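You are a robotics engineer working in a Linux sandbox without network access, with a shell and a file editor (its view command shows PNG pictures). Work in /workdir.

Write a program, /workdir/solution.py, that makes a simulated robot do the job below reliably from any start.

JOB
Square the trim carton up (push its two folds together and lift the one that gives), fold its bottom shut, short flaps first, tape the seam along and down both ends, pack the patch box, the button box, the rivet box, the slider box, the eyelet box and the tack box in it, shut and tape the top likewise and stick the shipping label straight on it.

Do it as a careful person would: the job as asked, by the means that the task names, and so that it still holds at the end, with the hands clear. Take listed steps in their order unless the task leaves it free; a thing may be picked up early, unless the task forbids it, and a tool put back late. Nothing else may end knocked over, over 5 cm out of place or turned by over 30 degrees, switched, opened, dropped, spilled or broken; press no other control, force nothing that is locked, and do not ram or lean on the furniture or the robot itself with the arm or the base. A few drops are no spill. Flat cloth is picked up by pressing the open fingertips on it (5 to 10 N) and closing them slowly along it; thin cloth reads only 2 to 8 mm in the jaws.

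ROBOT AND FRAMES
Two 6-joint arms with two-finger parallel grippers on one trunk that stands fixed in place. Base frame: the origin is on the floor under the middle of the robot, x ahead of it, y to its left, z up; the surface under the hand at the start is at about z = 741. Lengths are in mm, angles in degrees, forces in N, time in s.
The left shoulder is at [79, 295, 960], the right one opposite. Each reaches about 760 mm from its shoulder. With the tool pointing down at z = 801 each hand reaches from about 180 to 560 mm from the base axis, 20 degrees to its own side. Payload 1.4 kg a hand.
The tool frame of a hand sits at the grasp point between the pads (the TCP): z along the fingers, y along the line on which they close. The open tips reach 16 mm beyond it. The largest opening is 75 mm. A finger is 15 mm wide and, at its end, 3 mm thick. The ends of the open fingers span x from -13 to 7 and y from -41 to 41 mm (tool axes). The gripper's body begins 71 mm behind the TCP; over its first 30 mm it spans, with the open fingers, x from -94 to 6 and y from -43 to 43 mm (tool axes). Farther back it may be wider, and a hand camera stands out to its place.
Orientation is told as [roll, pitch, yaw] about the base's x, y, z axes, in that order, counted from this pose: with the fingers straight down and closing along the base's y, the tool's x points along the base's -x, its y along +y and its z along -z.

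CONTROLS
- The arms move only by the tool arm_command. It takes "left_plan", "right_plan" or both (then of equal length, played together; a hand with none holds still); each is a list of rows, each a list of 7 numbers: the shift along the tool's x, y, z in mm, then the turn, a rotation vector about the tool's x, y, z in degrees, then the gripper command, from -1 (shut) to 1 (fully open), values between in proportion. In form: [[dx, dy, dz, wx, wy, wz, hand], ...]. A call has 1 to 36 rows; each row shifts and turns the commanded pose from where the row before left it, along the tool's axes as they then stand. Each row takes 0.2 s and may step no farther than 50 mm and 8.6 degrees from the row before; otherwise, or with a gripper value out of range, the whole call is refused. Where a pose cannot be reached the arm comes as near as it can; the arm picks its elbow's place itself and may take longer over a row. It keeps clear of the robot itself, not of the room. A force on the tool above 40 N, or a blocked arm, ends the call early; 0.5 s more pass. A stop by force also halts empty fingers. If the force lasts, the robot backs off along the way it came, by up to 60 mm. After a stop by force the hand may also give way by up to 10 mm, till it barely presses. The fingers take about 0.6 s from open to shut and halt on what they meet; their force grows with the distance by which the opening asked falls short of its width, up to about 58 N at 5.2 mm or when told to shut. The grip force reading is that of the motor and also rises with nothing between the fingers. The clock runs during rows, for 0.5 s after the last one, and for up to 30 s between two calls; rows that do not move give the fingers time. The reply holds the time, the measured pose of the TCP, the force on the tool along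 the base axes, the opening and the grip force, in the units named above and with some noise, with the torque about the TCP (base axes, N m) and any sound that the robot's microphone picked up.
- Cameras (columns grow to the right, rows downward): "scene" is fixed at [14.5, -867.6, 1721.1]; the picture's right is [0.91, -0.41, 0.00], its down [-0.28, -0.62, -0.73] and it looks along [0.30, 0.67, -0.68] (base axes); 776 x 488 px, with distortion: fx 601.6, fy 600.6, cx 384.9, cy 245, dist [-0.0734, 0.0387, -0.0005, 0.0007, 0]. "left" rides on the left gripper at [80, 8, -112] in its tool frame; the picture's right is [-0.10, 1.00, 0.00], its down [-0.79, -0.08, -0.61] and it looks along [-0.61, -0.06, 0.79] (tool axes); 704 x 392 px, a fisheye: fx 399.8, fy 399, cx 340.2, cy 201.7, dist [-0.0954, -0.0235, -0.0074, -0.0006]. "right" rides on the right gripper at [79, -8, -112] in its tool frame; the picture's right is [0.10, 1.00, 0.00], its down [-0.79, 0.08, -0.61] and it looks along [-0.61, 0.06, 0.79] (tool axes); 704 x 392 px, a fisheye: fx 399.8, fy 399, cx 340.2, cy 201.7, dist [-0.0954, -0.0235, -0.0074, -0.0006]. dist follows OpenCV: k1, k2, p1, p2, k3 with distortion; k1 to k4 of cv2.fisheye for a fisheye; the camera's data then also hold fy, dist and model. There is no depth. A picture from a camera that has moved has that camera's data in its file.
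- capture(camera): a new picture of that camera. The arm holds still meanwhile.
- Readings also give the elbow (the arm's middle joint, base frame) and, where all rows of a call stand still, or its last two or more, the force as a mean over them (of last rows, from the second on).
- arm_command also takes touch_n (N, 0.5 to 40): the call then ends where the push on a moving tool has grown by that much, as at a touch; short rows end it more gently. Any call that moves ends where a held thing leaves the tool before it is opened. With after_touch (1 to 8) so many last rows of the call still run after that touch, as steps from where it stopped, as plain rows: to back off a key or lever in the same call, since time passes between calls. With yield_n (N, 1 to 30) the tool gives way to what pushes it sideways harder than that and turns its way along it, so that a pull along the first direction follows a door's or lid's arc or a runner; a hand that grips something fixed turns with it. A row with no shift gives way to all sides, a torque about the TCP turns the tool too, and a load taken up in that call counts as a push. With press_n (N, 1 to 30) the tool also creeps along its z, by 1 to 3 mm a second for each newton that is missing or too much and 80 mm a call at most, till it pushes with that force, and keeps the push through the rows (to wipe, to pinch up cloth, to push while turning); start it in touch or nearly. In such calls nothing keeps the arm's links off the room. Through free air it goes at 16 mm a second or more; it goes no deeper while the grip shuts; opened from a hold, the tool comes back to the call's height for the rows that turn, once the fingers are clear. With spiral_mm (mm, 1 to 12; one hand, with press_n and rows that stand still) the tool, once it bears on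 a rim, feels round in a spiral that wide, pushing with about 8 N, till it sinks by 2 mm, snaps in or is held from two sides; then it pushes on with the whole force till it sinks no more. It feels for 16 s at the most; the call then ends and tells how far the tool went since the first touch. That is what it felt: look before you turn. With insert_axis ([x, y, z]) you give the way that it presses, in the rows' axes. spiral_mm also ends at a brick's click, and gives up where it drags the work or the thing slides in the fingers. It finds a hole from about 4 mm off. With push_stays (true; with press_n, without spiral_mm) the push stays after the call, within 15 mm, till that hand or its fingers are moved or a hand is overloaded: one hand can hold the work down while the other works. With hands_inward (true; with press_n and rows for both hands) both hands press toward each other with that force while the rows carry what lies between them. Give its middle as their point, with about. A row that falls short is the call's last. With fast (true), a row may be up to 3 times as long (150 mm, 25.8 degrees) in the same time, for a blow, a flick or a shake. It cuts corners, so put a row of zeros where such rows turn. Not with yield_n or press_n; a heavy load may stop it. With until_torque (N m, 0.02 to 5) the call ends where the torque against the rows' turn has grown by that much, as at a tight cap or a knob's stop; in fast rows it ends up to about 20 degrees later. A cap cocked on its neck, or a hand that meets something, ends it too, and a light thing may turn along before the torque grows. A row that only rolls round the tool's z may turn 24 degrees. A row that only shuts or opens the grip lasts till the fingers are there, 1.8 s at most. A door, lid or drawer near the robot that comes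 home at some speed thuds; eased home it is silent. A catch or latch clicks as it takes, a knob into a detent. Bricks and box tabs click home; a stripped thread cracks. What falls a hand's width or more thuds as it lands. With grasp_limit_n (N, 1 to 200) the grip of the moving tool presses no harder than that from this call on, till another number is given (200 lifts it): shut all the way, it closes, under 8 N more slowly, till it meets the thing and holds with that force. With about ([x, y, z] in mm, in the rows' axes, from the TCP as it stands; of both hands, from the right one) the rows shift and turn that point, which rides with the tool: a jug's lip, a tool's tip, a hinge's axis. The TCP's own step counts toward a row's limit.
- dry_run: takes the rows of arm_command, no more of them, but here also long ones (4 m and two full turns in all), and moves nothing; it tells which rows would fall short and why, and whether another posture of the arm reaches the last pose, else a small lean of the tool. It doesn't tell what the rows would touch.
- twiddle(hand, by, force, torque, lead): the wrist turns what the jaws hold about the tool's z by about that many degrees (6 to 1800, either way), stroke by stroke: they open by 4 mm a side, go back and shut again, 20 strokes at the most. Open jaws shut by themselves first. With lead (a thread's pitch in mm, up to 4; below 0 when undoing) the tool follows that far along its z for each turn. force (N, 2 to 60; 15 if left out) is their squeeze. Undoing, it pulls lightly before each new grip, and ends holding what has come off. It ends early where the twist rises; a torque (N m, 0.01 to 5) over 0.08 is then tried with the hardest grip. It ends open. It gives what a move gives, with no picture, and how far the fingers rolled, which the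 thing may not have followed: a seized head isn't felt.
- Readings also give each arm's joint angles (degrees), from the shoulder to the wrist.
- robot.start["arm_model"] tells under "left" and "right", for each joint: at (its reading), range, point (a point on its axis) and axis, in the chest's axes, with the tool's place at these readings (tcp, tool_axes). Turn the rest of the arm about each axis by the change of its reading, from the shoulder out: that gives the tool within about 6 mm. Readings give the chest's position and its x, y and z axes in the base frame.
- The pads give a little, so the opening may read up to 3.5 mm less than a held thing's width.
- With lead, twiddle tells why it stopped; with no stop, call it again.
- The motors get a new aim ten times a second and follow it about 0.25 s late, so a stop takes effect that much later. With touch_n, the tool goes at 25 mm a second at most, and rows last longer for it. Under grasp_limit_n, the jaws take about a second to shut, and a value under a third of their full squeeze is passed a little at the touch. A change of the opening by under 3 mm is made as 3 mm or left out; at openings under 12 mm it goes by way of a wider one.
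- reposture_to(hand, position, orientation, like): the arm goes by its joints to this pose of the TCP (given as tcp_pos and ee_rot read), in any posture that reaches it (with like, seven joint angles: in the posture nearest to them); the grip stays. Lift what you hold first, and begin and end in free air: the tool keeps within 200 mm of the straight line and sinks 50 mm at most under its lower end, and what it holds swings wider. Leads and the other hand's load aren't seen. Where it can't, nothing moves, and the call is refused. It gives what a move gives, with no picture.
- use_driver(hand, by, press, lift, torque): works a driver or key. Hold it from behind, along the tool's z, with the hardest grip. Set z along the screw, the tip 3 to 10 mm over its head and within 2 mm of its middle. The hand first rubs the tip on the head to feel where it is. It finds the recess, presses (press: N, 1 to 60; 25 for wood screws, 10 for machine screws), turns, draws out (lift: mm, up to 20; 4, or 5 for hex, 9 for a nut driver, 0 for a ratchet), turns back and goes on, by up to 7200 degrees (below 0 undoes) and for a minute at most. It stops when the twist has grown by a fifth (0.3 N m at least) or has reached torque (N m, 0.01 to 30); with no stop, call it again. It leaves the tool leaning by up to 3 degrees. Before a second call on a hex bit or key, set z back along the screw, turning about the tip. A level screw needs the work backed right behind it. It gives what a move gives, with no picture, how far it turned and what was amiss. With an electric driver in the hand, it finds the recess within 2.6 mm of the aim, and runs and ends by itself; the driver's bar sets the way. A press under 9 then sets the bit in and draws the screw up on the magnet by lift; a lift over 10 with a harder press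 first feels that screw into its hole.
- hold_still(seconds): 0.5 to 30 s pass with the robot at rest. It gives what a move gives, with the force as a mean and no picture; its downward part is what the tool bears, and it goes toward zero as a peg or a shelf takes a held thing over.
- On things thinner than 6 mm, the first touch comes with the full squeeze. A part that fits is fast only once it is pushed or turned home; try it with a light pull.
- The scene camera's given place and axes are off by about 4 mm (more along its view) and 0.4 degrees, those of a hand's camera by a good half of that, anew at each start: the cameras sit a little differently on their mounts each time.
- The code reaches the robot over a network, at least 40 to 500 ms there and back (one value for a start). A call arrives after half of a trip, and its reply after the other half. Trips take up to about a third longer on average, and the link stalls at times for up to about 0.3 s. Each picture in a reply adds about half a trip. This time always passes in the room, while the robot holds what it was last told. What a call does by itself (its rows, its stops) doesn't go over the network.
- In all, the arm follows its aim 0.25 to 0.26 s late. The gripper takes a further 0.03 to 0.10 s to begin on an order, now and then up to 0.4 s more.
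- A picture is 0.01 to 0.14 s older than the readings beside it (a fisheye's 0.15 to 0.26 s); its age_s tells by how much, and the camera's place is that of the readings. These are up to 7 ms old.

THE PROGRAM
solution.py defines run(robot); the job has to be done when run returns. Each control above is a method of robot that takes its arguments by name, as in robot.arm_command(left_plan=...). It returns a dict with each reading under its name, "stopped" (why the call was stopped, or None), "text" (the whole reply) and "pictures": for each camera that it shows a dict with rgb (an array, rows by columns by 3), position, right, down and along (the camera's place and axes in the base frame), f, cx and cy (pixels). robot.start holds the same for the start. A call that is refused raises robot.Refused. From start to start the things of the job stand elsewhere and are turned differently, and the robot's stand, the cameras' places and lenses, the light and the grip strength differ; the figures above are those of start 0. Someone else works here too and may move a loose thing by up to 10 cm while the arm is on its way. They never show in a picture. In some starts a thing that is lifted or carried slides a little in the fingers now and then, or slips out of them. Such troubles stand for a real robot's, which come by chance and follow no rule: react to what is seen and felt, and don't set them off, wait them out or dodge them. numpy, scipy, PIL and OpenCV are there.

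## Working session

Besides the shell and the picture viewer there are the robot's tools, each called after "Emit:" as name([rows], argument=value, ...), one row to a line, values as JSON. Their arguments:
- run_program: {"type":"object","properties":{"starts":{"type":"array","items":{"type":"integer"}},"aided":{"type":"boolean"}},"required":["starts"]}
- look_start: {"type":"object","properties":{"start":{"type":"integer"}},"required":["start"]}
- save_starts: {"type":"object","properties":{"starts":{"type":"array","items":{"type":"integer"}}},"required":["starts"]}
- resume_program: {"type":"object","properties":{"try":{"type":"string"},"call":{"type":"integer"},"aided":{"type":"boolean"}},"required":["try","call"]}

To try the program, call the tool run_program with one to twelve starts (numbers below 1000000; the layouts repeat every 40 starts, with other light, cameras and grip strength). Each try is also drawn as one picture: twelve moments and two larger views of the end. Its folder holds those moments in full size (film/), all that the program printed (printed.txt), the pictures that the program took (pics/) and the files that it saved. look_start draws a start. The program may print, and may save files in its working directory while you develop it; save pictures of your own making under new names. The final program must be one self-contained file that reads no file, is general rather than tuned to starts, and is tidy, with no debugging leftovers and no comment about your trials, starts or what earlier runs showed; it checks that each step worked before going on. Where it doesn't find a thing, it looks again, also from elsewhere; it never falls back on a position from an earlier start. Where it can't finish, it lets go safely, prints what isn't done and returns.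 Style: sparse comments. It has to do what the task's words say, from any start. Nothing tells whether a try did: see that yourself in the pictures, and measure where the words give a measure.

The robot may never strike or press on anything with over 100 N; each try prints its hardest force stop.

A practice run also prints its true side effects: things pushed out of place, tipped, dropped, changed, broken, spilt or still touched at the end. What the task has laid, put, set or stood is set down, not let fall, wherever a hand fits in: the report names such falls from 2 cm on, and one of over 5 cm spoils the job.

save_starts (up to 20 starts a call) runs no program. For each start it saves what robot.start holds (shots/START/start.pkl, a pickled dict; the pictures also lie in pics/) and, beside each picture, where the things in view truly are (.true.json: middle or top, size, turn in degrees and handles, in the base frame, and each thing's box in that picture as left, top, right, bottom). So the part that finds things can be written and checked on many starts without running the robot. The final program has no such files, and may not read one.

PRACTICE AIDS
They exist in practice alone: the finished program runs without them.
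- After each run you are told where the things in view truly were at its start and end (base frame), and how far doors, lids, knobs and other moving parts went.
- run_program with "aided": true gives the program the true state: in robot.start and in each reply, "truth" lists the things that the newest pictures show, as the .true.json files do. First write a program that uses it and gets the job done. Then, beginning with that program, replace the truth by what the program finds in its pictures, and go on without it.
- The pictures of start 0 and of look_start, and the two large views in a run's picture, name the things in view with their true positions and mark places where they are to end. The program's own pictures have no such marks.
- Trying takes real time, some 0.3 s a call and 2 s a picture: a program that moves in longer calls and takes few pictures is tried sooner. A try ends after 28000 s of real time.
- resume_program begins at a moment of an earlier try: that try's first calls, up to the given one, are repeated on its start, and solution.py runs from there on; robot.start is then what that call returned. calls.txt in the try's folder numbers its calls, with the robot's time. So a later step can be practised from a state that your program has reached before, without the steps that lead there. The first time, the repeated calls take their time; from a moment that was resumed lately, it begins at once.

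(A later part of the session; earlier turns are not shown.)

```bash
cd /workdir && cat >> bot0.py <<'EOF'
def R_out(w, beta, tilt, roll):
    l = 135 - beta
    R = axes(-EZ*cos(l) - w*sin(l), -w*cos(l) + EZ*sin(l))
    return turn(w*cos(beta) + EZ*sin(beta), roll) @ turn(-w*sin(beta) + EZ*cos(beta), tilt) @ R
def palm(b, side, c, w, half, Z, th, beta, s, psi, T, up=0, tilt=10, roll=-13):
    sg = 1 if side == "left" else -1
    R = R_out(w, beta, sg*tilt, sg*roll)
    r = 84 + min(s, 0); pt = V(-13,0,16) + max(s, 0)*V(-.68,0,-.73)
    F = T / (r * sin(th + psi)) * (-w*sin(psi) - EZ*cos(psi)) if T else V(0,0,0)
    P = c + w*(half - r*sin(th)) + EZ*(Z + r*cos(th) + up)
    return bend(b, side, (P - R@pt, R, -1), F, pt), pt
def palms(b, c, half, Z, step=8, **hands):
    tg = {s: palm(b, s, c, v[0], half, Z, *v[1:]) for s, v in hands.items()}
    b.go(step=step, **{s: t[0] for s, t in tg.items()})
    out = ""
    for s, v in hands.items():
        w, tp = v[0], tg[s][1]
        p, R = b.pose(s); P = p + R@tp - c; f = force(b, s, tp)
        d, h = half - P@w, P[2] - Z
        out += " %s th %d at %s (%.0f, r %.0f) F %s |" % (s[0], v[1], I((d, h)), math.degrees(math.atan2(d, h)), math.hypot(d, h), I(V(-f@w, -f[2])))
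    print("   #%d"%b.r.n, out)
EOF
cat > t1.py <<'EOF'
def run(robot):
    b = mkbot(robot); assume(b,(401,2,877),rz(-2)@EY,-EZ)
    b.look()
    b.quiet = True
    c,m,n,Z,g = walls(b); Z -= 3
    b.go(**{s:(b.cmd[s][0]+m*sg*30+V(0,0,10),b.cmd[s][1]) for s,sg in (("left",1),("right",-1))})
    b.move(**{s: palm(b,s,c+m*sg*55,m*sg,121,Z,0,62,40,0,0,25)[0] for s,sg in (("left",1),("right",-1))})
    for a in [(0,62,45,0,0,25),(0,62,45,25,100,0),(15,63,42,25,250,0),(30,66,38,20,320,0),(45,72,30,15,340,0),(60,80,22,8,360,0),(75,88,15,2,380,0),(88,96,0,0,400,0),(92,100,-25,0,400,0),(110,108,-27,-8,430,0),(130,113,-27,-25,470,0),(148,115,-27,-45,500,0),(120,113,-27,-15,150,0),(90,108,-27,0,0,10),(60,100,-10,0,0,40)]:
        palms(b,c,121,Z,left=(m,*a),right=(-m,*a))
        assume(b,(401,2,877),rz(-2)@EY,-EZ,lb=a[0]+5,rb=a[0]+5)
        b.look()
    b.hold(5)
EOF
python3 mk.py t1.py runs/026_start7 58
```

```text
mock ok, 41 s
! #60 l:joint=5
! bend left 395,155,1067 -43,68,41 -4,118,2,88,19,24
! bend right 384,-150,1067 43,68,-45 -4,118,2,88,18,30
! #61 l:joint=6 r:joint=3 l:body-table=-98 r:body-table=-100 l:finger-table=-100 l:arm-table=-7 r:arm-table=-7
! #62 l:finger-table=-99 l:arm-table=1 r:body-table=-99 r:arm-table=1 l:body-table=-100 r:finger-rw=11 r:finger-rbf=1 l:finger-lbf=3
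! #63 l:finger-lbf=-2 r:finger-rbf=-1
! #65 l:finger-lbf=1 r:finger-rbf=1
! #67 l:finger-lbf=-2 r:finger-rbf=-2
! #69 l:finger-lbf=-2 r:finger-rbf=-2
! #71 l:finger-lbf=-2 r:finger-rbf=-2
! #73 l:finger-lbf=-1 r:finger-rbf=-1 l:finger-lw=10 r:finger-rw=10
! #75 l:finger-lw=0 l:finger-lbf=-2 r:finger-rw=-1 r:finger-rbf=-2
! #77 l:finger-lw=-1 l:finger-lbf=-2 r:finger-rw=-2 r:finger-rbf=-2
! #79 l:finger-lw=-1 l:finger-lbf=-2 r:finger-rw=-2 r:finger-rbf=-2
! #81 l:finger-lw=-2 l:finger-lbf=-2 r:finger-rw=-2 r:finger-rbf=-2
! #83 l:finger-lw=-2 l:finger-lbf=-1 r:finger-rw=-2 r:finger-rbf=-2
! #85 l:finger-lw=-2 l:finger-lbf=-1 r:finger-rw=-2 r:finger-rbf=-2
! #87 l:finger-lw=-2 l:finger-lbf=-2 r:finger-rw=-2 r:finger-rbf=-2 hands:cam-cam=20
! #89 l:finger-lw=-1 l:finger-lbf=-1 r:finger-rw=-1 r:finger-rbf=-1 hands:cam-cam=22
```

```bash
cd /workdir && python3 - <<'EOF'
s=open('bot0.py').read()
s=s.replace('''    q, e = k.ik(pose[0], pose[1], b.q(s))
    if e > 1: print("! bend", s, I(pose[0]), I(to_rpy(pose[1])), I(q))
''','''    q = b.solve(s, pose[0], pose[1])
    if q is None: print("! bend", s, I(pose[0]), I(to_rpy(pose[1]))); return pose
''')
s=s.replace('''            if e < 0.5:
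                return q
        return None''','''            if e < 0.5 and -40 < q[1] < 95 and q[2] > 20:
                return q
        return None''')
s=s.replace('''[b+30,30,110,20,140,60]):''','''[b+30,30,110,20,140,60], [b-30,18,105,40,20,90], [b-30,18,105,40,20,-90]):''')
open('bot0.py','w').write(s)
EOF
cat > t1.py <<'EOF'
def run(robot):
    b = mkbot(robot); assume(b,(401,2,877),rz(-2)@EY,-EZ)
    b.look()
    b.quiet = True
    c,m,n,Z,g = walls(b); Z -= 3
    b.go(**{s:(b.cmd[s][0]+m*sg*60+V(0,0,10),b.cmd[s][1]) for s,sg in (("left",1),("right",-1))})
    b.move(**{s: palm(b,s,c+m*sg*55,m*sg,121,Z,0,62,40,0,0,25)[0] for s,sg in (("left",1),("right",-1))})
    for a in [(0,62,45,0,0,25),(0,62,45,25,100,0),(15,63,42,25,250,0),(30,66,38,20,320,0),(45,72,30,15,340,0),(60,80,22,8,360,0),(75,88,15,2,380,0),(88,98,0,0,400,0),(95,106,-22,0,400,0),(112,118,-24,-8,430,0),(90,110,-24,0,0,10),(60,100,-10,0,0,40)]:
        palms(b,c,121,Z,left=(m,*a),right=(-m,*a))
        assume(b,(401,2,877),rz(-2)@EY,-EZ,lb=a[0]+5,rb=a[0]+5)
        b.look()
    b.hold(5)
EOF
python3 mk.py t1.py runs/026_start7 58
```

```text
    m = Mock(); M["run"](m); print("mock ok, %.0f s" % m.t)
                ~~~~~~~~^^^
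  File "/workdir/solution.py", line 556, in run
    b.move(**{s: palm(b,s,c+m*sg*55,m*sg,121,Z,0,62,40,0,0,25)[0] for s,sg in (("left",1),("right",-1))})
    ~~~~~~^^^^^^^^^^^^^^^^^^^^^^^^^^^^^^^^^^^^^^^^^^^^^^^^^^^^^^^^^^^^^^^^^^^^^^^^^^^^^^^^^^^^^^^^^^^^^^^
  File "/workdir/solution.py", line 253, in move
    print("NO IK", s, I(t[0]), I(to_rpy(t[1]))); raise RuntimeError("no ik")
                                                 ^^^^^^^^^^^^^^^^^^^^^^^^^^^
RuntimeError: no ik

! #60 l:joint=3 r:joint=5
! bend left 395,155,1067 -43,68,41
NO IK left 395,155,1067 -43,68,41
```

```bash
cd /workdir && cat > t1.py <<'EOF'
def run(robot):
    b = mkbot(robot); assume(b,(401,2,877),rz(-2)@EY,-EZ)
    b.look()
    b.quiet = True
    c,m,n,Z,g = walls(b); Z -= 3
    b.go(**{s:(b.cmd[s][0]+m*sg*60+V(-20,0,-10),b.cmd[s][1]) for s,sg in (("left",1),("right",-1))})
    b.move(**{s: (V(380,sg*250,1040),R_out(m*sg,85,sg*25,-sg*30),-1) for s,sg in (("left",1),("right",-1))})
    b.move(**{s: palm(b,s,c,m*sg,121,Z,0,75,30,0,0,30)[0] for s,sg in (("left",1),("right",-1))})
    for a in [(0,62,45,0,0,20),(0,62,45,25,100,0),(15,63,42,25,250,0),(30,66,38,20,320,0),(45,72,30,15,340,0),(60,80,22,8,360,0),(75,88,15,2,380,0),(88,98,0,0,400,0),(95,106,-22,0,400,0),(112,118,-24,-8,430,0),(90,110,-24,0,0,10),(60,100,-10,0,0,40)]:
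        palms(b,c,121,Z,left=(m,*a),right=(-m,*a))
        assume(b,(401,2,877),rz(-2)@EY,-EZ,lb=a[0]+5,rb=a[0]+5)
        b.look()
    b.hold(5)
EOF
python3 mk.py t1.py runs/026_start7 58
```

```text
    m = Mock(); M["run"](m); print("mock ok, %.0f s" % m.t)
                ~~~~~~~~^^^
  File "/workdir/solution.py", line 556, in run
    b.move(**{s: (V(380,sg*250,1040),R_out(m*sg,85,sg*25,-sg*30),-1) for s,sg in (("left",1),("right",-1))})
    ~~~~~~^^^^^^^^^^^^^^^^^^^^^^^^^^^^^^^^^^^^^^^^^^^^^^^^^^^^^^^^^^^^^^^^^^^^^^^^^^^^^^^^^^^^^^^^^^^^^^^^^^
  File "/workdir/solution.py", line 253, in move
    print("NO IK", s, I(t[0]), I(to_rpy(t[1]))); raise RuntimeError("no ik")
                                                 ^^^^^^^^^^^^^^^^^^^^^^^^^^^
RuntimeError: no ik

NO IK left 380,250,1040 -39,43,32
```

```bash
cd /workdir && cat >> bot0.py <<'EOF'
def fk(b, s, q, g=-1):
    return (*b.kin[s].chain(np.array(q, float))[:2], g)
EOF
python3 - <<'EOF'
s=open('/workdir/t1.py').read()
a=s.index("    b.go(**{s:(b.cmd"); e=s.index("    for a in [")
s=s[:a]+'''    b.move(**{s: fk(b,s,(0,15,85,55,90,-80)) for s in SIDES})
    b.move(**{s: fk(b,s,(-5,12,90,55,45,85)) for s in SIDES})
    b.move(**{s: palm(b,s,c,m*sg,121,Z,0,66,40,0,0,35)[0] for s,sg in (("left",1),("right",-1))})
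'''+s[e:]
open('/workdir/t1.py','w').write(s)
EOF
python3 mk.py t1.py runs/026_start7 58
```

```text
mock ok, 28 s
! #65 l:finger-lbf=1 r:finger-rbf=1
! #67 l:finger-lbf=-2 r:finger-rbf=-2
! #69 l:finger-lbf=-2 r:finger-rbf=-2
! #71 l:finger-lbf=-2 r:finger-rbf=-2
! #73 l:finger-lbf=-1 r:finger-rbf=-1 l:finger-lw=10 r:finger-rw=10
! #75 l:finger-lw=0 l:finger-lbf=-2 r:finger-rw=-1 r:finger-rbf=-2
! #77 l:finger-lw=0 l:finger-lbf=-2 r:finger-rw=-1 r:finger-rbf=-2
! #79 l:finger-lw=-2 l:finger-lbf=-2 r:finger-rw=-2 r:finger-rbf=-2
! #81 l:finger-lw=-2 l:finger-lbf=-2 r:finger-rw=-2 r:finger-rbf=-2 hands:cam-cam=3
! #83 l:finger-lw=-2 l:finger-lbf=-2 r:finger-rw=-1 r:finger-rbf=-2 hands:cam-cam=1
! #85 hands:cam-cam=22
```

```bash
cd /workdir && sed -i 's/(95,106,-22,0,400,0),(112,118,-24,-8,430,0),(90,110,-24,0,0,10)/(92,102,-22,0,400,0),(102,109,-26,-5,430,0),(90,104,-24,0,0,10)/' t1.py && python3 mk.py t1.py runs/026_start7 58 | grep -v "^! #\(6\|7\)"
```

```text
mock ok, 28 s
! #81 l:finger-lw=-2 l:finger-lbf=-1 r:finger-rw=-1 r:finger-rbf=-1 hands:cam-cam=27
! #83 l:finger-lw=-1 l:finger-lbf=-2 r:finger-rw=-2 r:finger-rbf=-2 hands:cam-cam=30
```

Emit:
resume_program(try="runs/026_start7", call=58, aided=true)

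```text
start 7: the program ran to its end; ended at 132 s after 29 calls; force stops 0; side effects: none; picture: runs/033_start7/film.png
truly, at the start (base frame, mm): trim carton middle [406.0, -35.0, 743.0], turned -93.0 degrees; patch box middle [633.0, 15.0, 759.0], turned -124.0 degrees; trim carton inside top [361.0, -33.0, 829.0], turned -93.0 degrees; button box middle [359.0, 185.0, 757.0], turned 148.0 degrees; rivet box middle [633.0, 206.0, 755.0], turned -108.0 degrees; slider box middle [594.0, 301.0, 755.0], turned -48.0 degrees; eyelet box middle [635.0, -131.0, 754.0], turned 81.0 degrees; tack box middle [361.0, 346.0, 754.0], turned 72.0 degrees; shipping label middle [516.0, -414.0, 815.0], turned -85.0 degrees; trim carton front bottom flap middle [312.0, -30.0, 743.0], turned to 0.0 degrees (shut 90.0, open 0.0); trim carton left bottom flap middle [318.0, 5.0, 750.0], turned to 0.0 degrees (shut 90.0, open 0.0); trim carton left wall middle [408.0, 1.0, 750.0], turned to 2.0 degrees (shut 90.0, open 0.0); trim carton back bottom flap middle [305.0, -200.0, 753.0], turned to 0.0 degrees (shut 90.0, open 0.0); trim carton back wall middle [398.0, -204.0, 753.0], turned to 178.0 degrees (shut 90.0, open 0.0); trim carton right bottom flap middle [307.0, -235.0, 746.0], turned to -0.0 degrees (shut 90.0, open 0.0); trim carton right wall middle [397.0, -240.0, 746.0], turned to 2.0 degrees (shut 90.0, open 0.0)
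truly, at the end (base frame, mm): trim carton middle [317.0, -13.0, 877.0], turned -90.0 degrees; patch box middle [633.0, 15.0, 759.0], turned -124.0 degrees; trim carton inside top [404.0, -13.0, 922.0], turned -90.0 degrees; button box middle [358.0, 188.0, 757.0], turned 149.0 degrees; slider box middle [594.0, 301.0, 755.0], turned -48.0 degrees; eyelet box middle [635.0, -131.0, 754.0], turned 81.0 degrees; tack box middle [361.0, 346.0, 754.0], turned 72.0 degrees; shipping label middle [516.0, -414.0, 815.0], turned -85.0 degrees; trim carton left bottom flap middle [403.0, 68.0, 946.0], turned to 59.1 degrees (shut 90.0, open 0.0); trim carton right bottom flap middle [404.0, -104.0, 950.0], turned to 53.6 degrees (shut 90.0, open 0.0); trim carton front bottom flap middle [317.0, -13.0, 971.0], turned to 0.5 degrees (shut 90.0, open 0.0); trim carton back bottom flap middle [492.0, -20.0, 971.0], turned to -2.4 degrees (shut 90.0, open 0.0); trim carton left wall middle [404.0, 105.0, 877.0], turned to 87.7 degrees (shut 90.0, open 0.0); trim carton right wall middle [403.0, -138.0, 877.0], turned to 87.7 degrees (shut 90.0, open 0.0); trim carton back wall middle [490.0, -20.0, 877.0], turned to 92.3 degrees (shut 90.0, open 0.0); trim carton left top flap middle [404.0, 106.0, 788.0], turned to -0.5 degrees (shut 90.0, open 0.0)
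truly, parts that move: trim carton front bottom flap turns from 90 (shut) to 0 (open) degrees: 0 at the start, 0 to 0.5 on the way, 0.5 at the end; trim carton left bottom flap turns from 90 (shut) to 0 (open) degrees: 0 at the start, 0 to 111.3 on the way, 59.1 at the end; trim carton left wall turns from 90 (shut) to 0 (open) degrees: 2 at the start, 2 to 88.2 on the way, 87.7 at the end; trim carton back bottom flap turns from 90 (shut) to 0 (open) degrees: 0 at the start, -2.4 to 0 on the way, -2.4 at the end; trim carton back wall turns from 90 (shut) to 0 (open) degrees: 178 at the start, 91.8 to 178 on the way, 92.3 at the end; trim carton right bottom flap turns from 90 (shut) to 0 (open) degrees: -0 at the start, -0 to 101.1 on the way, 53.6 at the end; trim carton right wall turns from 90 (shut) to 0 (open) degrees: 2 at the start, 2 to 88.2 on the way, 87.7 at the end; trim carton left top flap turns from 90 (shut) to 0 (open) degrees: -0.5 at the start, -0.5 to -0.5 on the way, -0.5 at the end
```

```bash
cd /workdir && ./last.sh
```

```text
/workdir/runs/033_start7
      C 401,3,877 e1 4,100,0 e3 0,0,-100 2 bbf=-2 lw=88 rw=88
   #63  l th 0 at -3,109 (-2, r 109) F 4,1 | r th 0 at -4,106 (-2, r 106) F 3,0 |
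      C 401,2,877 e1 4,100,0 e3 0,0,-100 2 bbf=-2 bw=92 lw=88 rw=88
   #65  l th 0 at -1,78 (-1, r 78) F 3,2 | r th 0 at -3,82 (-2, r 82) F 3,2 |
      C 401,2,877 e1 4,100,0 e3 0,0,-100 2 bbf=-2 bw=92 lw=88 rw=88
   #67  l th 15 at 19,74 (15, r 77) F 4,4 | r th 15 at 19,80 (13, r 82) F 4,4 |
      C 402,2,877 e1 5,100,0 e3 0,0,-100 2 bbf=-2 bw=92 lbf=8 lw=88 rbf=12 rw=88
   #69  l th 30 at 40,72 (29, r 82) F 6,6 | r th 30 at 37,76 (26, r 85) F 6,6 |
      C 401,2,877 e1 5,100,0 e3 0,0,-100 2 bbf=-2 bw=92 lbf=20 lw=88 rbf=22 rw=88
   #71  l th 45 at 60,69 (41, r 91) F 4,8 | r th 45 at 59,70 (40, r 91) F 3,7 |
      C 401,2,877 e1 5,100,0 e3 0,0,-100 2 bbf=-2 bw=92 lbf=30 lw=88 rbf=34 rw=88
   #73  l th 60 at 78,61 (52, r 99) F 2,9 | r th 60 at 77,59 (53, r 97) F 1,8 |
      C 402,2,877 e1 5,100,0 e3 0,0,-100 2 bbf=-2 bw=92 lbf=40 lw=88 rbf=45 rw=88
   #75  l th 75 at 94,43 (65, r 104) F -2,8 | r th 75 at 87,33 (69, r 93) F -1,7 |
      C 402,3,877 e1 5,100,0 e3 0,0,-100 1 bbf=-2 bw=92 lbf=56 lw=88 rbf=63 rw=88
   #77  l th 88 at 107,30 (74, r 111) F -5,8 | r th 88 at 101,22 (77, r 103) F -4,7 |
      C 404,2,877 e1 5,100,0 e3 0,0,-100 2 bbf=-2 bw=92 lbf=64 lw=88 rbf=68 rw=88
   #79  l th 92 at 86,7 (85, r 86) F -8,5 | r th 92 at 77,5 (87, r 77) F -5,5 |
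      C 404,3,877 e1 4,100,0 e3 0,0,-100 2 bbf=-2 bw=92 lbf=81 lw=88 rbf=83 rw=88
   #81  l th 102 at 58,-18 (108, r 60) F -2,6 | r th 102 at 58,-21 (110, r 61) F -3,4 |
      C 402,-15,877 e1 2,100,0 e3 0,0,-100 2 bbf=-2 bw=92 lbf=111 lw=88 rbf=101 rw=88
   #83  l th 90 at 58,6 (84, r 59) F 1,0 | r th 90 at 60,10 (81, r 61) F 0,0 |
      C 403,-16,877 e1 1,100,0 e3 0,0,-100 2 bbf=-2 bw=92 lbf=77 lw=88 rbf=81 rw=88
   #85  l th 60 at 63,70 (42, r 94) F 0,-1 | r th 60 at 61,71 (40, r 94) F 0,-1 |
      C 404,-16,877 e1 2,100,0 e3 0,0,-100 2 bbf=-2 bw=92 lbf=59 lw=88 rbf=54 rw=88
      C 404,-16,877 e1 2,100,0 e3 0,0,-100 2 bbf=-2 bw=92 lbf=59 lw=88 rbf=54 rw=88
```

```bash
cd /workdir && cat > k11.py <<'EOF'
from k10 import *
PATH=[(0,60,40,15),(0,60,40,-5),(30,66,40,0),(60,78,40,0),(90,92,40,0)]
def test(side,c,yaw,Z,tilt,roll,off,path=PATH,v=0):
    m=rz(yaw)@V(0,1,0); n=np.cross(m,EZ); sg=1 if side=='left' else -1; w=n*sg
    q=None; mg=99
    for th,beta,s,up in path:
        R=R_out(w,beta,sg*tilt,sg*roll)
        r=84+min(s,0)
        p=V(*c,Z+up)+m*off+w*(86.5-r*sin(th))+EZ*r*cos(th)-R@(V(-13,0,16)+max(s,0)*V(-.68,0,-.73))
        q,e=reach(side,p,R) if q is None else KIN[side].ik(p,R,q,15)
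        if v: print(th,p.round(),to_rpy(R).round(),q.round(),round(e))
        if e>1: return None
        mg=min(mg,KIN[side].margin(q))
    return round(mg)
if __name__=='__main__':
  for Z in (928,849):
   for yaw in (45,60,75,90):
    for side,off in (('left',40),('right',-50)):
      res=[]
      for tilt in (-15,0,15,30):
        for roll in (-60,-45,-30,-15,0,15,30,45):
            r=test(side,(390,-20),yaw,Z,tilt,roll,off)
            if r: res.append((r,tilt,roll))
      print(Z,yaw,side,sorted(res)[::-1][:6])
EOF
time python3 k11.py
```

```text
928 45 left [(12, 30, 15), (8, 15, 30), (2, 30, 30)]
928 45 right [(22, 0, -60), (21, 15, -60), (15, 30, -60), (8, -15, -60), (1, -15, -45)]
928 60 left [(9, 30, 0), (5, 15, 15)]
928 60 right [(20, 0, -45), (19, 15, -45), (18, 15, -60), (13, 30, -60), (8, 30, -45), (6, 0, -60)]
928 75 left [(11, 15, -15), (9, 30, -15), (5, 0, 0)]
928 75 right [(16, 0, -30), (14, 15, -30), (14, 15, -45), (8, 30, -45), (1, 30, -30)]
928 90 left [(12, 15, -30), (10, 30, -30), (7, 30, -45), (7, 0, -30), (3, 0, -15), (3, -15, -15)]
928 90 right [(12, 15, -15), (6, 30, -30), (5, 0, -15)]
849 45 left [(12, 30, 15), (8, 15, 30), (2, 30, 30)]
849 45 right [(22, 0, -60), (22, -15, -60), (21, 15, -60), (15, 30, -60), (1, -15, -45)]
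849 60 left [(10, 15, 0), (9, 30, 0), (7, 0, 15), (5, 15, 15)]
849 60 right [(21, 0, -60), (21, -15, -45), (20, 0, -45), (19, 15, -45), (18, 15, -60), (13, 30, -60)]
849 75 left [(11, 15, -15), (9, 30, -15), (7, 30, -30), (5, 0, 0)]
849 75 right [(16, 0, -30), (14, 15, -30), (14, 15, -45), (11, 30, -60), (8, 30, -45), (6, 0, -45)]
849 90 left [(17, 0, -30), (16, 15, -45), (12, 15, -30), (10, 30, -30), (7, 30, -45), (3, 0, -15)]
849 90 right [(14, 0, -15), (13, 15, -30), (12, 15, -15), (6, 30, -30)]
real	0m12.502s
user	0m12.600s
sys	0m0.056s
```

```bash
cd /workdir && cat >> bot0.py <<'EOF'
def frame(b):
    c, m, n, Z = standing(b)
    if not b.mock:
        t = b.truth["trim carton"]; m = rz(t["yaw"]) @ EX
    else: m = b.fake[1][:,0]
    m = m if m @ V(-.6,.8,0) > 0 else -m
    return c, m, np.cross(m, EZ), Z
def nip(c, yaw, Z, off=40, lean=40, r=62, g=-1):
    m = rz(yaw) @ EY; n = rz(yaw) @ EX
    return c - n*86.5 + m*off + EZ*(Z+r), axes(-EZ*cos(lean) - m*sin(lean), m), g
def yaw_of(m): return math.degrees(math.atan2(-m[0], m[1]))
EOF
cat > t1.py <<'EOF'
def run(robot):
    b = mkbot(robot); assume(b,(404,-16,877),rz(0)@EY,-EZ,lb=59,rb=54)
    b.look()
    c,m,n,Z = frame(b); y0 = yaw_of(m)
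    b.move(**{s: fk(b,s,(-15,12,90,55,60,60)) for s in SIDES})
    p,R,_ = nip(c,y0,Z)
    b.move(left=(p-R[:,2]*60,R,0.6))
    b.go(left=(p,R,0.6)); b.go(left=(p,R,-1),n=3); b.look()
    c1 = V(390,-20,0)
    path = []
    for f in np.linspace(0,1,16)[1:]:
        path.append(nip(c+(c1-c)*f, y0+(70-y0)*f, Z))
    assume(b,(390,-20,877),rz(35)@EY,-EZ,lb=59,rb=54)
    b.play({"left":path}); b.look()
    assume(b,(390,-20,877),rz(70)@EY,-EZ,lb=59,rb=54)
    p,R = b.cmd["left"]
    b.go(left=(p,R,0),n=3); b.go(left=(p-R[:,2]*70,R,0)); b.look()
    c,m,n,Z = frame(b)
    b.quiet = True
    def P(s,*a):
        return palm(b,s,c+m*(45 if s=="left" else -50),n*(1 if s=="left" else -1),86.5,Z,*a,tilt=20 if s=="left" else 10,roll=-8 if s=="left" else -38)
    b.move(left=fk(b,"left",(5,15,95,45,45,40),-1))
    b.move(**{s:P(s,0,66,35,0,0,35)[0] for s in SIDES})
    for a in [(0,62,35,25,100,0),(12,63,35,25,350,0),(25,66,35,22,500,0),(40,72,35,18,600,0),(55,78,35,10,700,0),(70,85,35,4,700,0),(90,93,35,0,700,0)]:
        tg = {s:P(s,*a) for s in SIDES}
        b.go(step=8,**{s:tg[s][0] for s in SIDES})
        print(b.r.n, a[0], [I(force(b,s,tg[s][1])) for s in SIDES])
        assume(b,(390,-20,877),rz(70)@EY,-EZ,lb=90,rb=90,fb=a[0]+8,bb=a[0]+8)
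        b.look()
    b.look("left"); b.look("right")
EOF
python3 mk.py t1.py runs/033_start7 87
```

```text
mock ok, 32 s
! #92 l:finger-fbf=-2
! #94 l:finger-fbf=-2
! #99 l:finger-bbf=2
! #101 l:finger-bbf=0 r:finger-fbf=0
! #103 l:finger-bbf=-1 r:finger-fbf=-2
! #105 l:finger-bbf=-2 r:finger-fbf=-2
! #107 l:finger-bbf=-2 r:finger-fbf=-2
! #109 l:finger-lbf=-1 l:finger-bw=0 l:finger-bbf=-2 r:finger-fbf=-2 r:finger-rbf=1 r:finger-fw=3 r:body-rw=10
! #111 l:finger-lbf=-2 l:finger-bw=-1 l:finger-bbf=-2 l:finger-fbf=6 r:body-rw=2 r:finger-rbf=-2 r:finger-fw=-2 r:finger-fbf=-2 r:body-rbf=-1 r:body-fw=0
! #113 l:finger-lbf=-2 l:finger-bw=-2 l:finger-bbf=-2 l:finger-fbf=-1 r:body-rw=-1 r:finger-rbf=-2 r:finger-bbf=0 r:finger-fw=1 r:finger-fbf=-2 l:body-bw=-2 r:body-rbf=-2 r:body-fw=-1 r:body-fbf=-2 l:body-lbf=-2
```

Emit:
resume_program(try="runs/033_start7", call=87, aided=true)

```text
start 7: the program ran to its end; ended at 172 s after 29 calls; force stops 0; side effects: tc carton is still touched; tc carton front bottom is still touched; picture: runs/034_start7/film.png
truly, at the start (base frame, mm): trim carton middle [406.0, -35.0, 743.0], turned -93.0 degrees; patch box middle [633.0, 15.0, 759.0], turned -124.0 degrees; trim carton inside top [361.0, -33.0, 829.0], turned -93.0 degrees; button box middle [359.0, 185.0, 757.0], turned 148.0 degrees; rivet box middle [633.0, 206.0, 755.0], turned -108.0 degrees; slider box middle [594.0, 301.0, 755.0], turned -48.0 degrees; eyelet box middle [635.0, -131.0, 754.0], turned 81.0 degrees; tack box middle [361.0, 346.0, 754.0], turned 72.0 degrees; shipping label middle [516.0, -414.0, 815.0], turned -85.0 degrees; trim carton front bottom flap middle [312.0, -30.0, 743.0], turned to 0.0 degrees (shut 90.0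, open 0.0); trim carton left bottom flap middle [318.0, 5.0, 750.0], turned to 0.0 degrees (shut 90.0, open 0.0); trim carton left wall middle [408.0, 1.0, 750.0], turned to 2.0 degrees (shut 90.0, open 0.0); trim carton back bottom flap middle [305.0, -200.0, 753.0], turned to 0.0 degrees (shut 90.0, open 0.0); trim carton back wall middle [398.0, -204.0, 753.0], turned to 178.0 degrees (shut 90.0, open 0.0); trim carton right bottom flap middle [307.0, -235.0, 746.0], turned to -0.0 degrees (shut 90.0, open 0.0); trim carton right wall middle [397.0, -240.0, 746.0], turned to 2.0 degrees (shut 90.0, open 0.0)
truly, at the end (base frame, mm): trim carton middle [489.0, 79.0, 918.0], turned 63.0 degrees; patch box middle [657.0, 16.0, 758.0], turned -117.0 degrees; eyelet box middle [635.0, -131.0, 754.0], turned 81.0 degrees; tack box middle [361.0, 346.0, 754.0], turned 72.0 degrees; shipping label middle [516.0, -414.0, 815.0], turned -85.0 degrees; trim carton left wall middle [436.0, -30.0, 831.0], turned to 89.7 degrees (shut 90.0, open 0.0); trim carton left bottom flap middle [391.0, 34.0, 829.0], turned to 58.0 degrees (shut 90.0, open 0.0); trim carton front bottom flap middle [406.0, 122.0, 912.0], turned to 4.0 degrees (shut 90.0, open 0.0); trim carton left top flap middle [516.0, -72.0, 833.0], turned to -1.3 degrees (shut 90.0, open 0.0); trim carton front top flap middle [573.0, 37.0, 920.0], turned to -0.0 degrees (shut 90.0, open 0.0); trim carton back bottom flap middle [410.0, 120.0, 743.0], turned to 1.5 degrees (shut 90.0, open 0.0); carton leaflet middle [792.0, 86.0, 873.0], turned -91.0 degrees
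truly, parts that move: trim carton front bottom flap turns from 90 (shut) to 0 (open) degrees: 0 at the start, -3.3 to 4.1 on the way, 4 at the end; trim carton left bottom flap turns from 90 (shut) to 0 (open) degrees: 0 at the start, 0 to 111.3 on the way, 58 at the end; trim carton left wall turns from 90 (shut) to 0 (open) degrees: 2 at the start, 2 to 91.4 on the way, 89.7 at the end; trim carton back bottom flap turns from 90 (shut) to 0 (open) degrees: 0 at the start, -2.4 to 1.5 on the way, 1.5 at the end; trim carton back wall turns from 90 (shut) to 0 (open) degrees: 178 at the start, 88.6 to 178 on the way, 90.3 at the end; trim carton right bottom flap turns from 90 (shut) to 0 (open) degrees: -0 at the start, -0 to 101.1 on the way, 52.6 at the end; trim carton right wall turns from 90 (shut) to 0 (open) degrees: 2 at the start, 2 to 89.7 on the way, 89.7 at the end; trim carton left top flap turns from 90 (shut) to 0 (open) degrees: -0.5 at the start, -1.4 to -0.5 on the way, -1.3 at the end
```

```bash
cd /workdir && ./last.sh
```

```text
/workdir/runs/034_start7
      C 404,-16,877 e1 2,100,0 e3 0,0,-100 2 bbf=-2 bw=92 lbf=59 lw=88 rbf=54 rw=88
l #89 461,287,1034 -35,12,65 e 1,-4,-2 0,1,-1 F 5,2,3 w 0.0  
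r #89 461,-287,1034 35,12,-65 e 0,-2,0 1,0,0 F 0,-1,0 w 0.0  
l #90 317,62,1036 0,-40,-90 e 3,3,1 0,0,0 F 3,-1,1 w 59.7  
l #91 317,23,990 0,-40,-90 e -2,2,5 -1,0,-1 F 2,-1,2 w 59.7  
l #92 317,23,990 0,-40,-90 e 4,-1,7 -1,-3,-1 F 0,0,3 w 2.7  
      C 399,-13,879 e1 -6,100,-1 e3 -1,-1,-100 1 bbf=-2 bw=90 fbf=4 lbf=59 lw=90 rbf=54 rw=90
l #94 323,-88,990 0,-40,-20 e 1,-5,14 -3,-3,-2 F -2,4,-1 w 2.7  
      C 404,-16,878 e1 -95,32,1 e3 -1,0,-100 1 bbf=-2 bw=91 fbf=4 lbf=59 lw=89 rbf=54 rw=89
l #96 323,-88,990 0,-40,-20 e -3,2,9 -1,-1,-1 F 0,2,0 w 37.4  
l #97 281,-72,1043 0,-40,-20 e -5,0,-6 0,0,-1 F 0,2,-3 w 37.4  
      C 403,-15,877 e1 -95,32,0 e3 0,0,-100 1 bbf=-2 bw=91 lbf=59 lw=89 rbf=54
l #100 370,64,1076 -50,61,27 e 8,17,-18 6,-16,-2 F 0,1,-1 w 0.0 stopped in row 6 (left hand): the held thing left the tool; the comman 
r #100 407,-93,1074 47,56,-34 e 20,-50,-13 -11,-9,-7 F 0,-1,0 w 0.0 stopped in row 6 (left hand): the held thing left the tool; the comman 
101 0 ['1,-2,0', '1,2,0']
      C 494,82,830 e1 -49,-87,-1 e3 87,-49,-1 2 lbf=58 lw=87 rbf=53 rw=87
103 12 ['0,0,0', '1,1,-1']
      C 494,82,830 e1 -49,-87,-2 e3 87,-49,-1 2 lbf=58 lw=87 rbf=53
105 25 ['0,0,0', '1,2,-1']
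      C 494,82,830 e1 -49,-87,-2 e3 87,-49,-1 2 lbf=58 lw=87 rbf=53
107 40 ['0,-1,0', '0,1,-1']
      C 494,82,830 e1 -49,-87,-2 e3 87,-49,-1 2 lbf=58 lw=87 rbf=53
109 55 ['0,-2,-2', '0,1,-1']
      C 492,80,830 e1 -47,-88,-1 e3 88,-47,1 1 bw=91 fbf=2 lbf=58 lw=89 rbf=53
111 70 ['0,-4,-4', '0,1,-1']
      C 492,78,831 e1 -45,-89,0 e3 89,-45,2 0 bw=90 fbf=4 lbf=58 lw=90 rbf=53
113 90 ['1,-8,-10', '1,4,-9']
      C 491,79,831 e1 -45,-89,0 e3 89,-45,3 1 bw=90 fbf=4 lbf=58 lw=90 rbf=53
      C 491,79,831 e1 -45,-89,0 e3 89,-45,3 1 bw=90 fbf=4 lbf=58 lw=90 rbf=53 rw=90
      C 491,79,831 e1 -45,-89,0 e3 89,-45,3 0 fbf=4 lbf=58 lw=90
```

View /workdir/runs/034_start7/film.png

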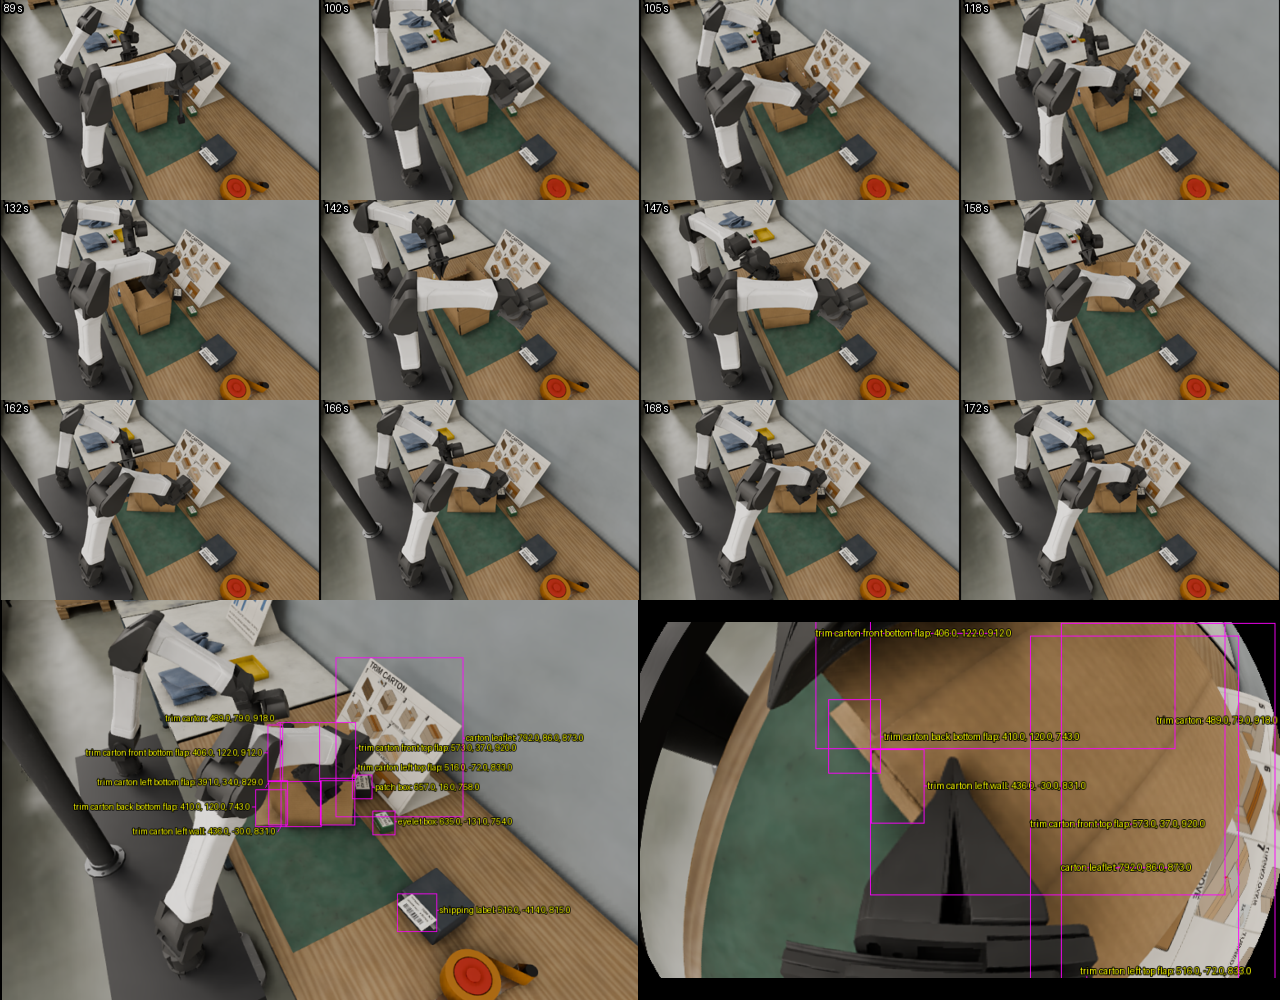

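```bash
cd /workdir; sed -n '95,103p' runs/034_start7/calls.txt | cut -c1-400
```

```text
95 146.7 s capture
96 148.6 s arm_command
97 149.8 s arm_command
98 150.1 s capture
99 153.1 s arm_command
100 155.6 s arm_command
101 158.0 s arm_command
102 158.3 s capture
103 160.1 s arm_command
```

```bash
cd /workdir && python3 - <<'EOF'
import json
for s in range(20):
    T={}
    for c in ['scene','left','right']:
        for t in json.load(open(f'shots/{s}/pics/000_{c}.true.json'))['things']: T[t['name']]=t
    o=[]
    for k in ('trim carton','carton leaflet','shipping label','red tape gun'):
        t=T.get(k)
        o.append('-' if not t else '%s %s'%([int(x) for x in t['centre']],int(t['yaw'])))
    print(s,' | '.join(o))
    if s==0: print([ (k,v.get('size')) for k,v in T.items() if 'trim carton' not in k])
EOF
grep -h leaflet -A12 runs/034_start7/pics/*.true.json | head -30
```

```text
0 [466, -51, 743] -84 | - | [613, -339, 815] -113 | -
[('patch box', [68.0, 50.0, 36.0]), ('button box', [65.0, 45.0, 34.0]), ('rivet box', [60.0, 42.0, 30.0]), ('slider box', [60.0, 42.0, 30.0]), ('eyelet box', [55.0, 40.0, 28.0]), ('tack box', [55.0, 40.0, 28.0]), ('shipping label', [76.0, 44.0, 0.0])]
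1 [342, -19, 743] -97 | - | [567, -272, 815] -91 | -
2 [453, 23, 743] -85 | - | [538, -352, 815] -94 | -
3 [462, -82, 743] -87 | - | [643, -463, 815] -63 | -
4 [383, -156, 743] -87 | - | [528, -514, 815] -80 | -
5 [466, 71, 743] -88 | - | [582, -309, 815] -83 | -
6 - | - | [523, -462, 815] -88 | -
7 [406, -35, 743] -93 | - | [516, -414, 815] -85 | -
8 [328, -55, 743] -86 | - | [450, -415, 815] -90 | -
9 [369, -14, 743] -104 | - | [571, -299, 815] -116 | -
10 [455, -32, 743] -99 | - | [529, -416, 815] -82 | -
11 [402, -32, 743] -105 | - | [449, -405, 815] -88 | -
12 [459, -84, 743] -83 | - | [498, -456, 815] -94 | -
13 [416, 47, 743] -83 | - | [558, -303, 815] -96 | -
14 [318, -86, 743] -78 | - | [450, -465, 815] -90 | -
15 [383, -143, 743] -97 | - | [540, -513, 815] -80 | -
16 [473, -79, 743] -96 | - | [483, -465, 815] -88 | -
17 [509, -104, 743] -123 | - | [671, -459, 815] -118 | -
18 [313, 43, 743] -87 | - | [516, -362, 815] -82 | -
19 [455, -101, 743] -101 | - | [580, -399, 815] -77 | -grep: runs/034_start7/pics/*.true.json: No such file or directory
```

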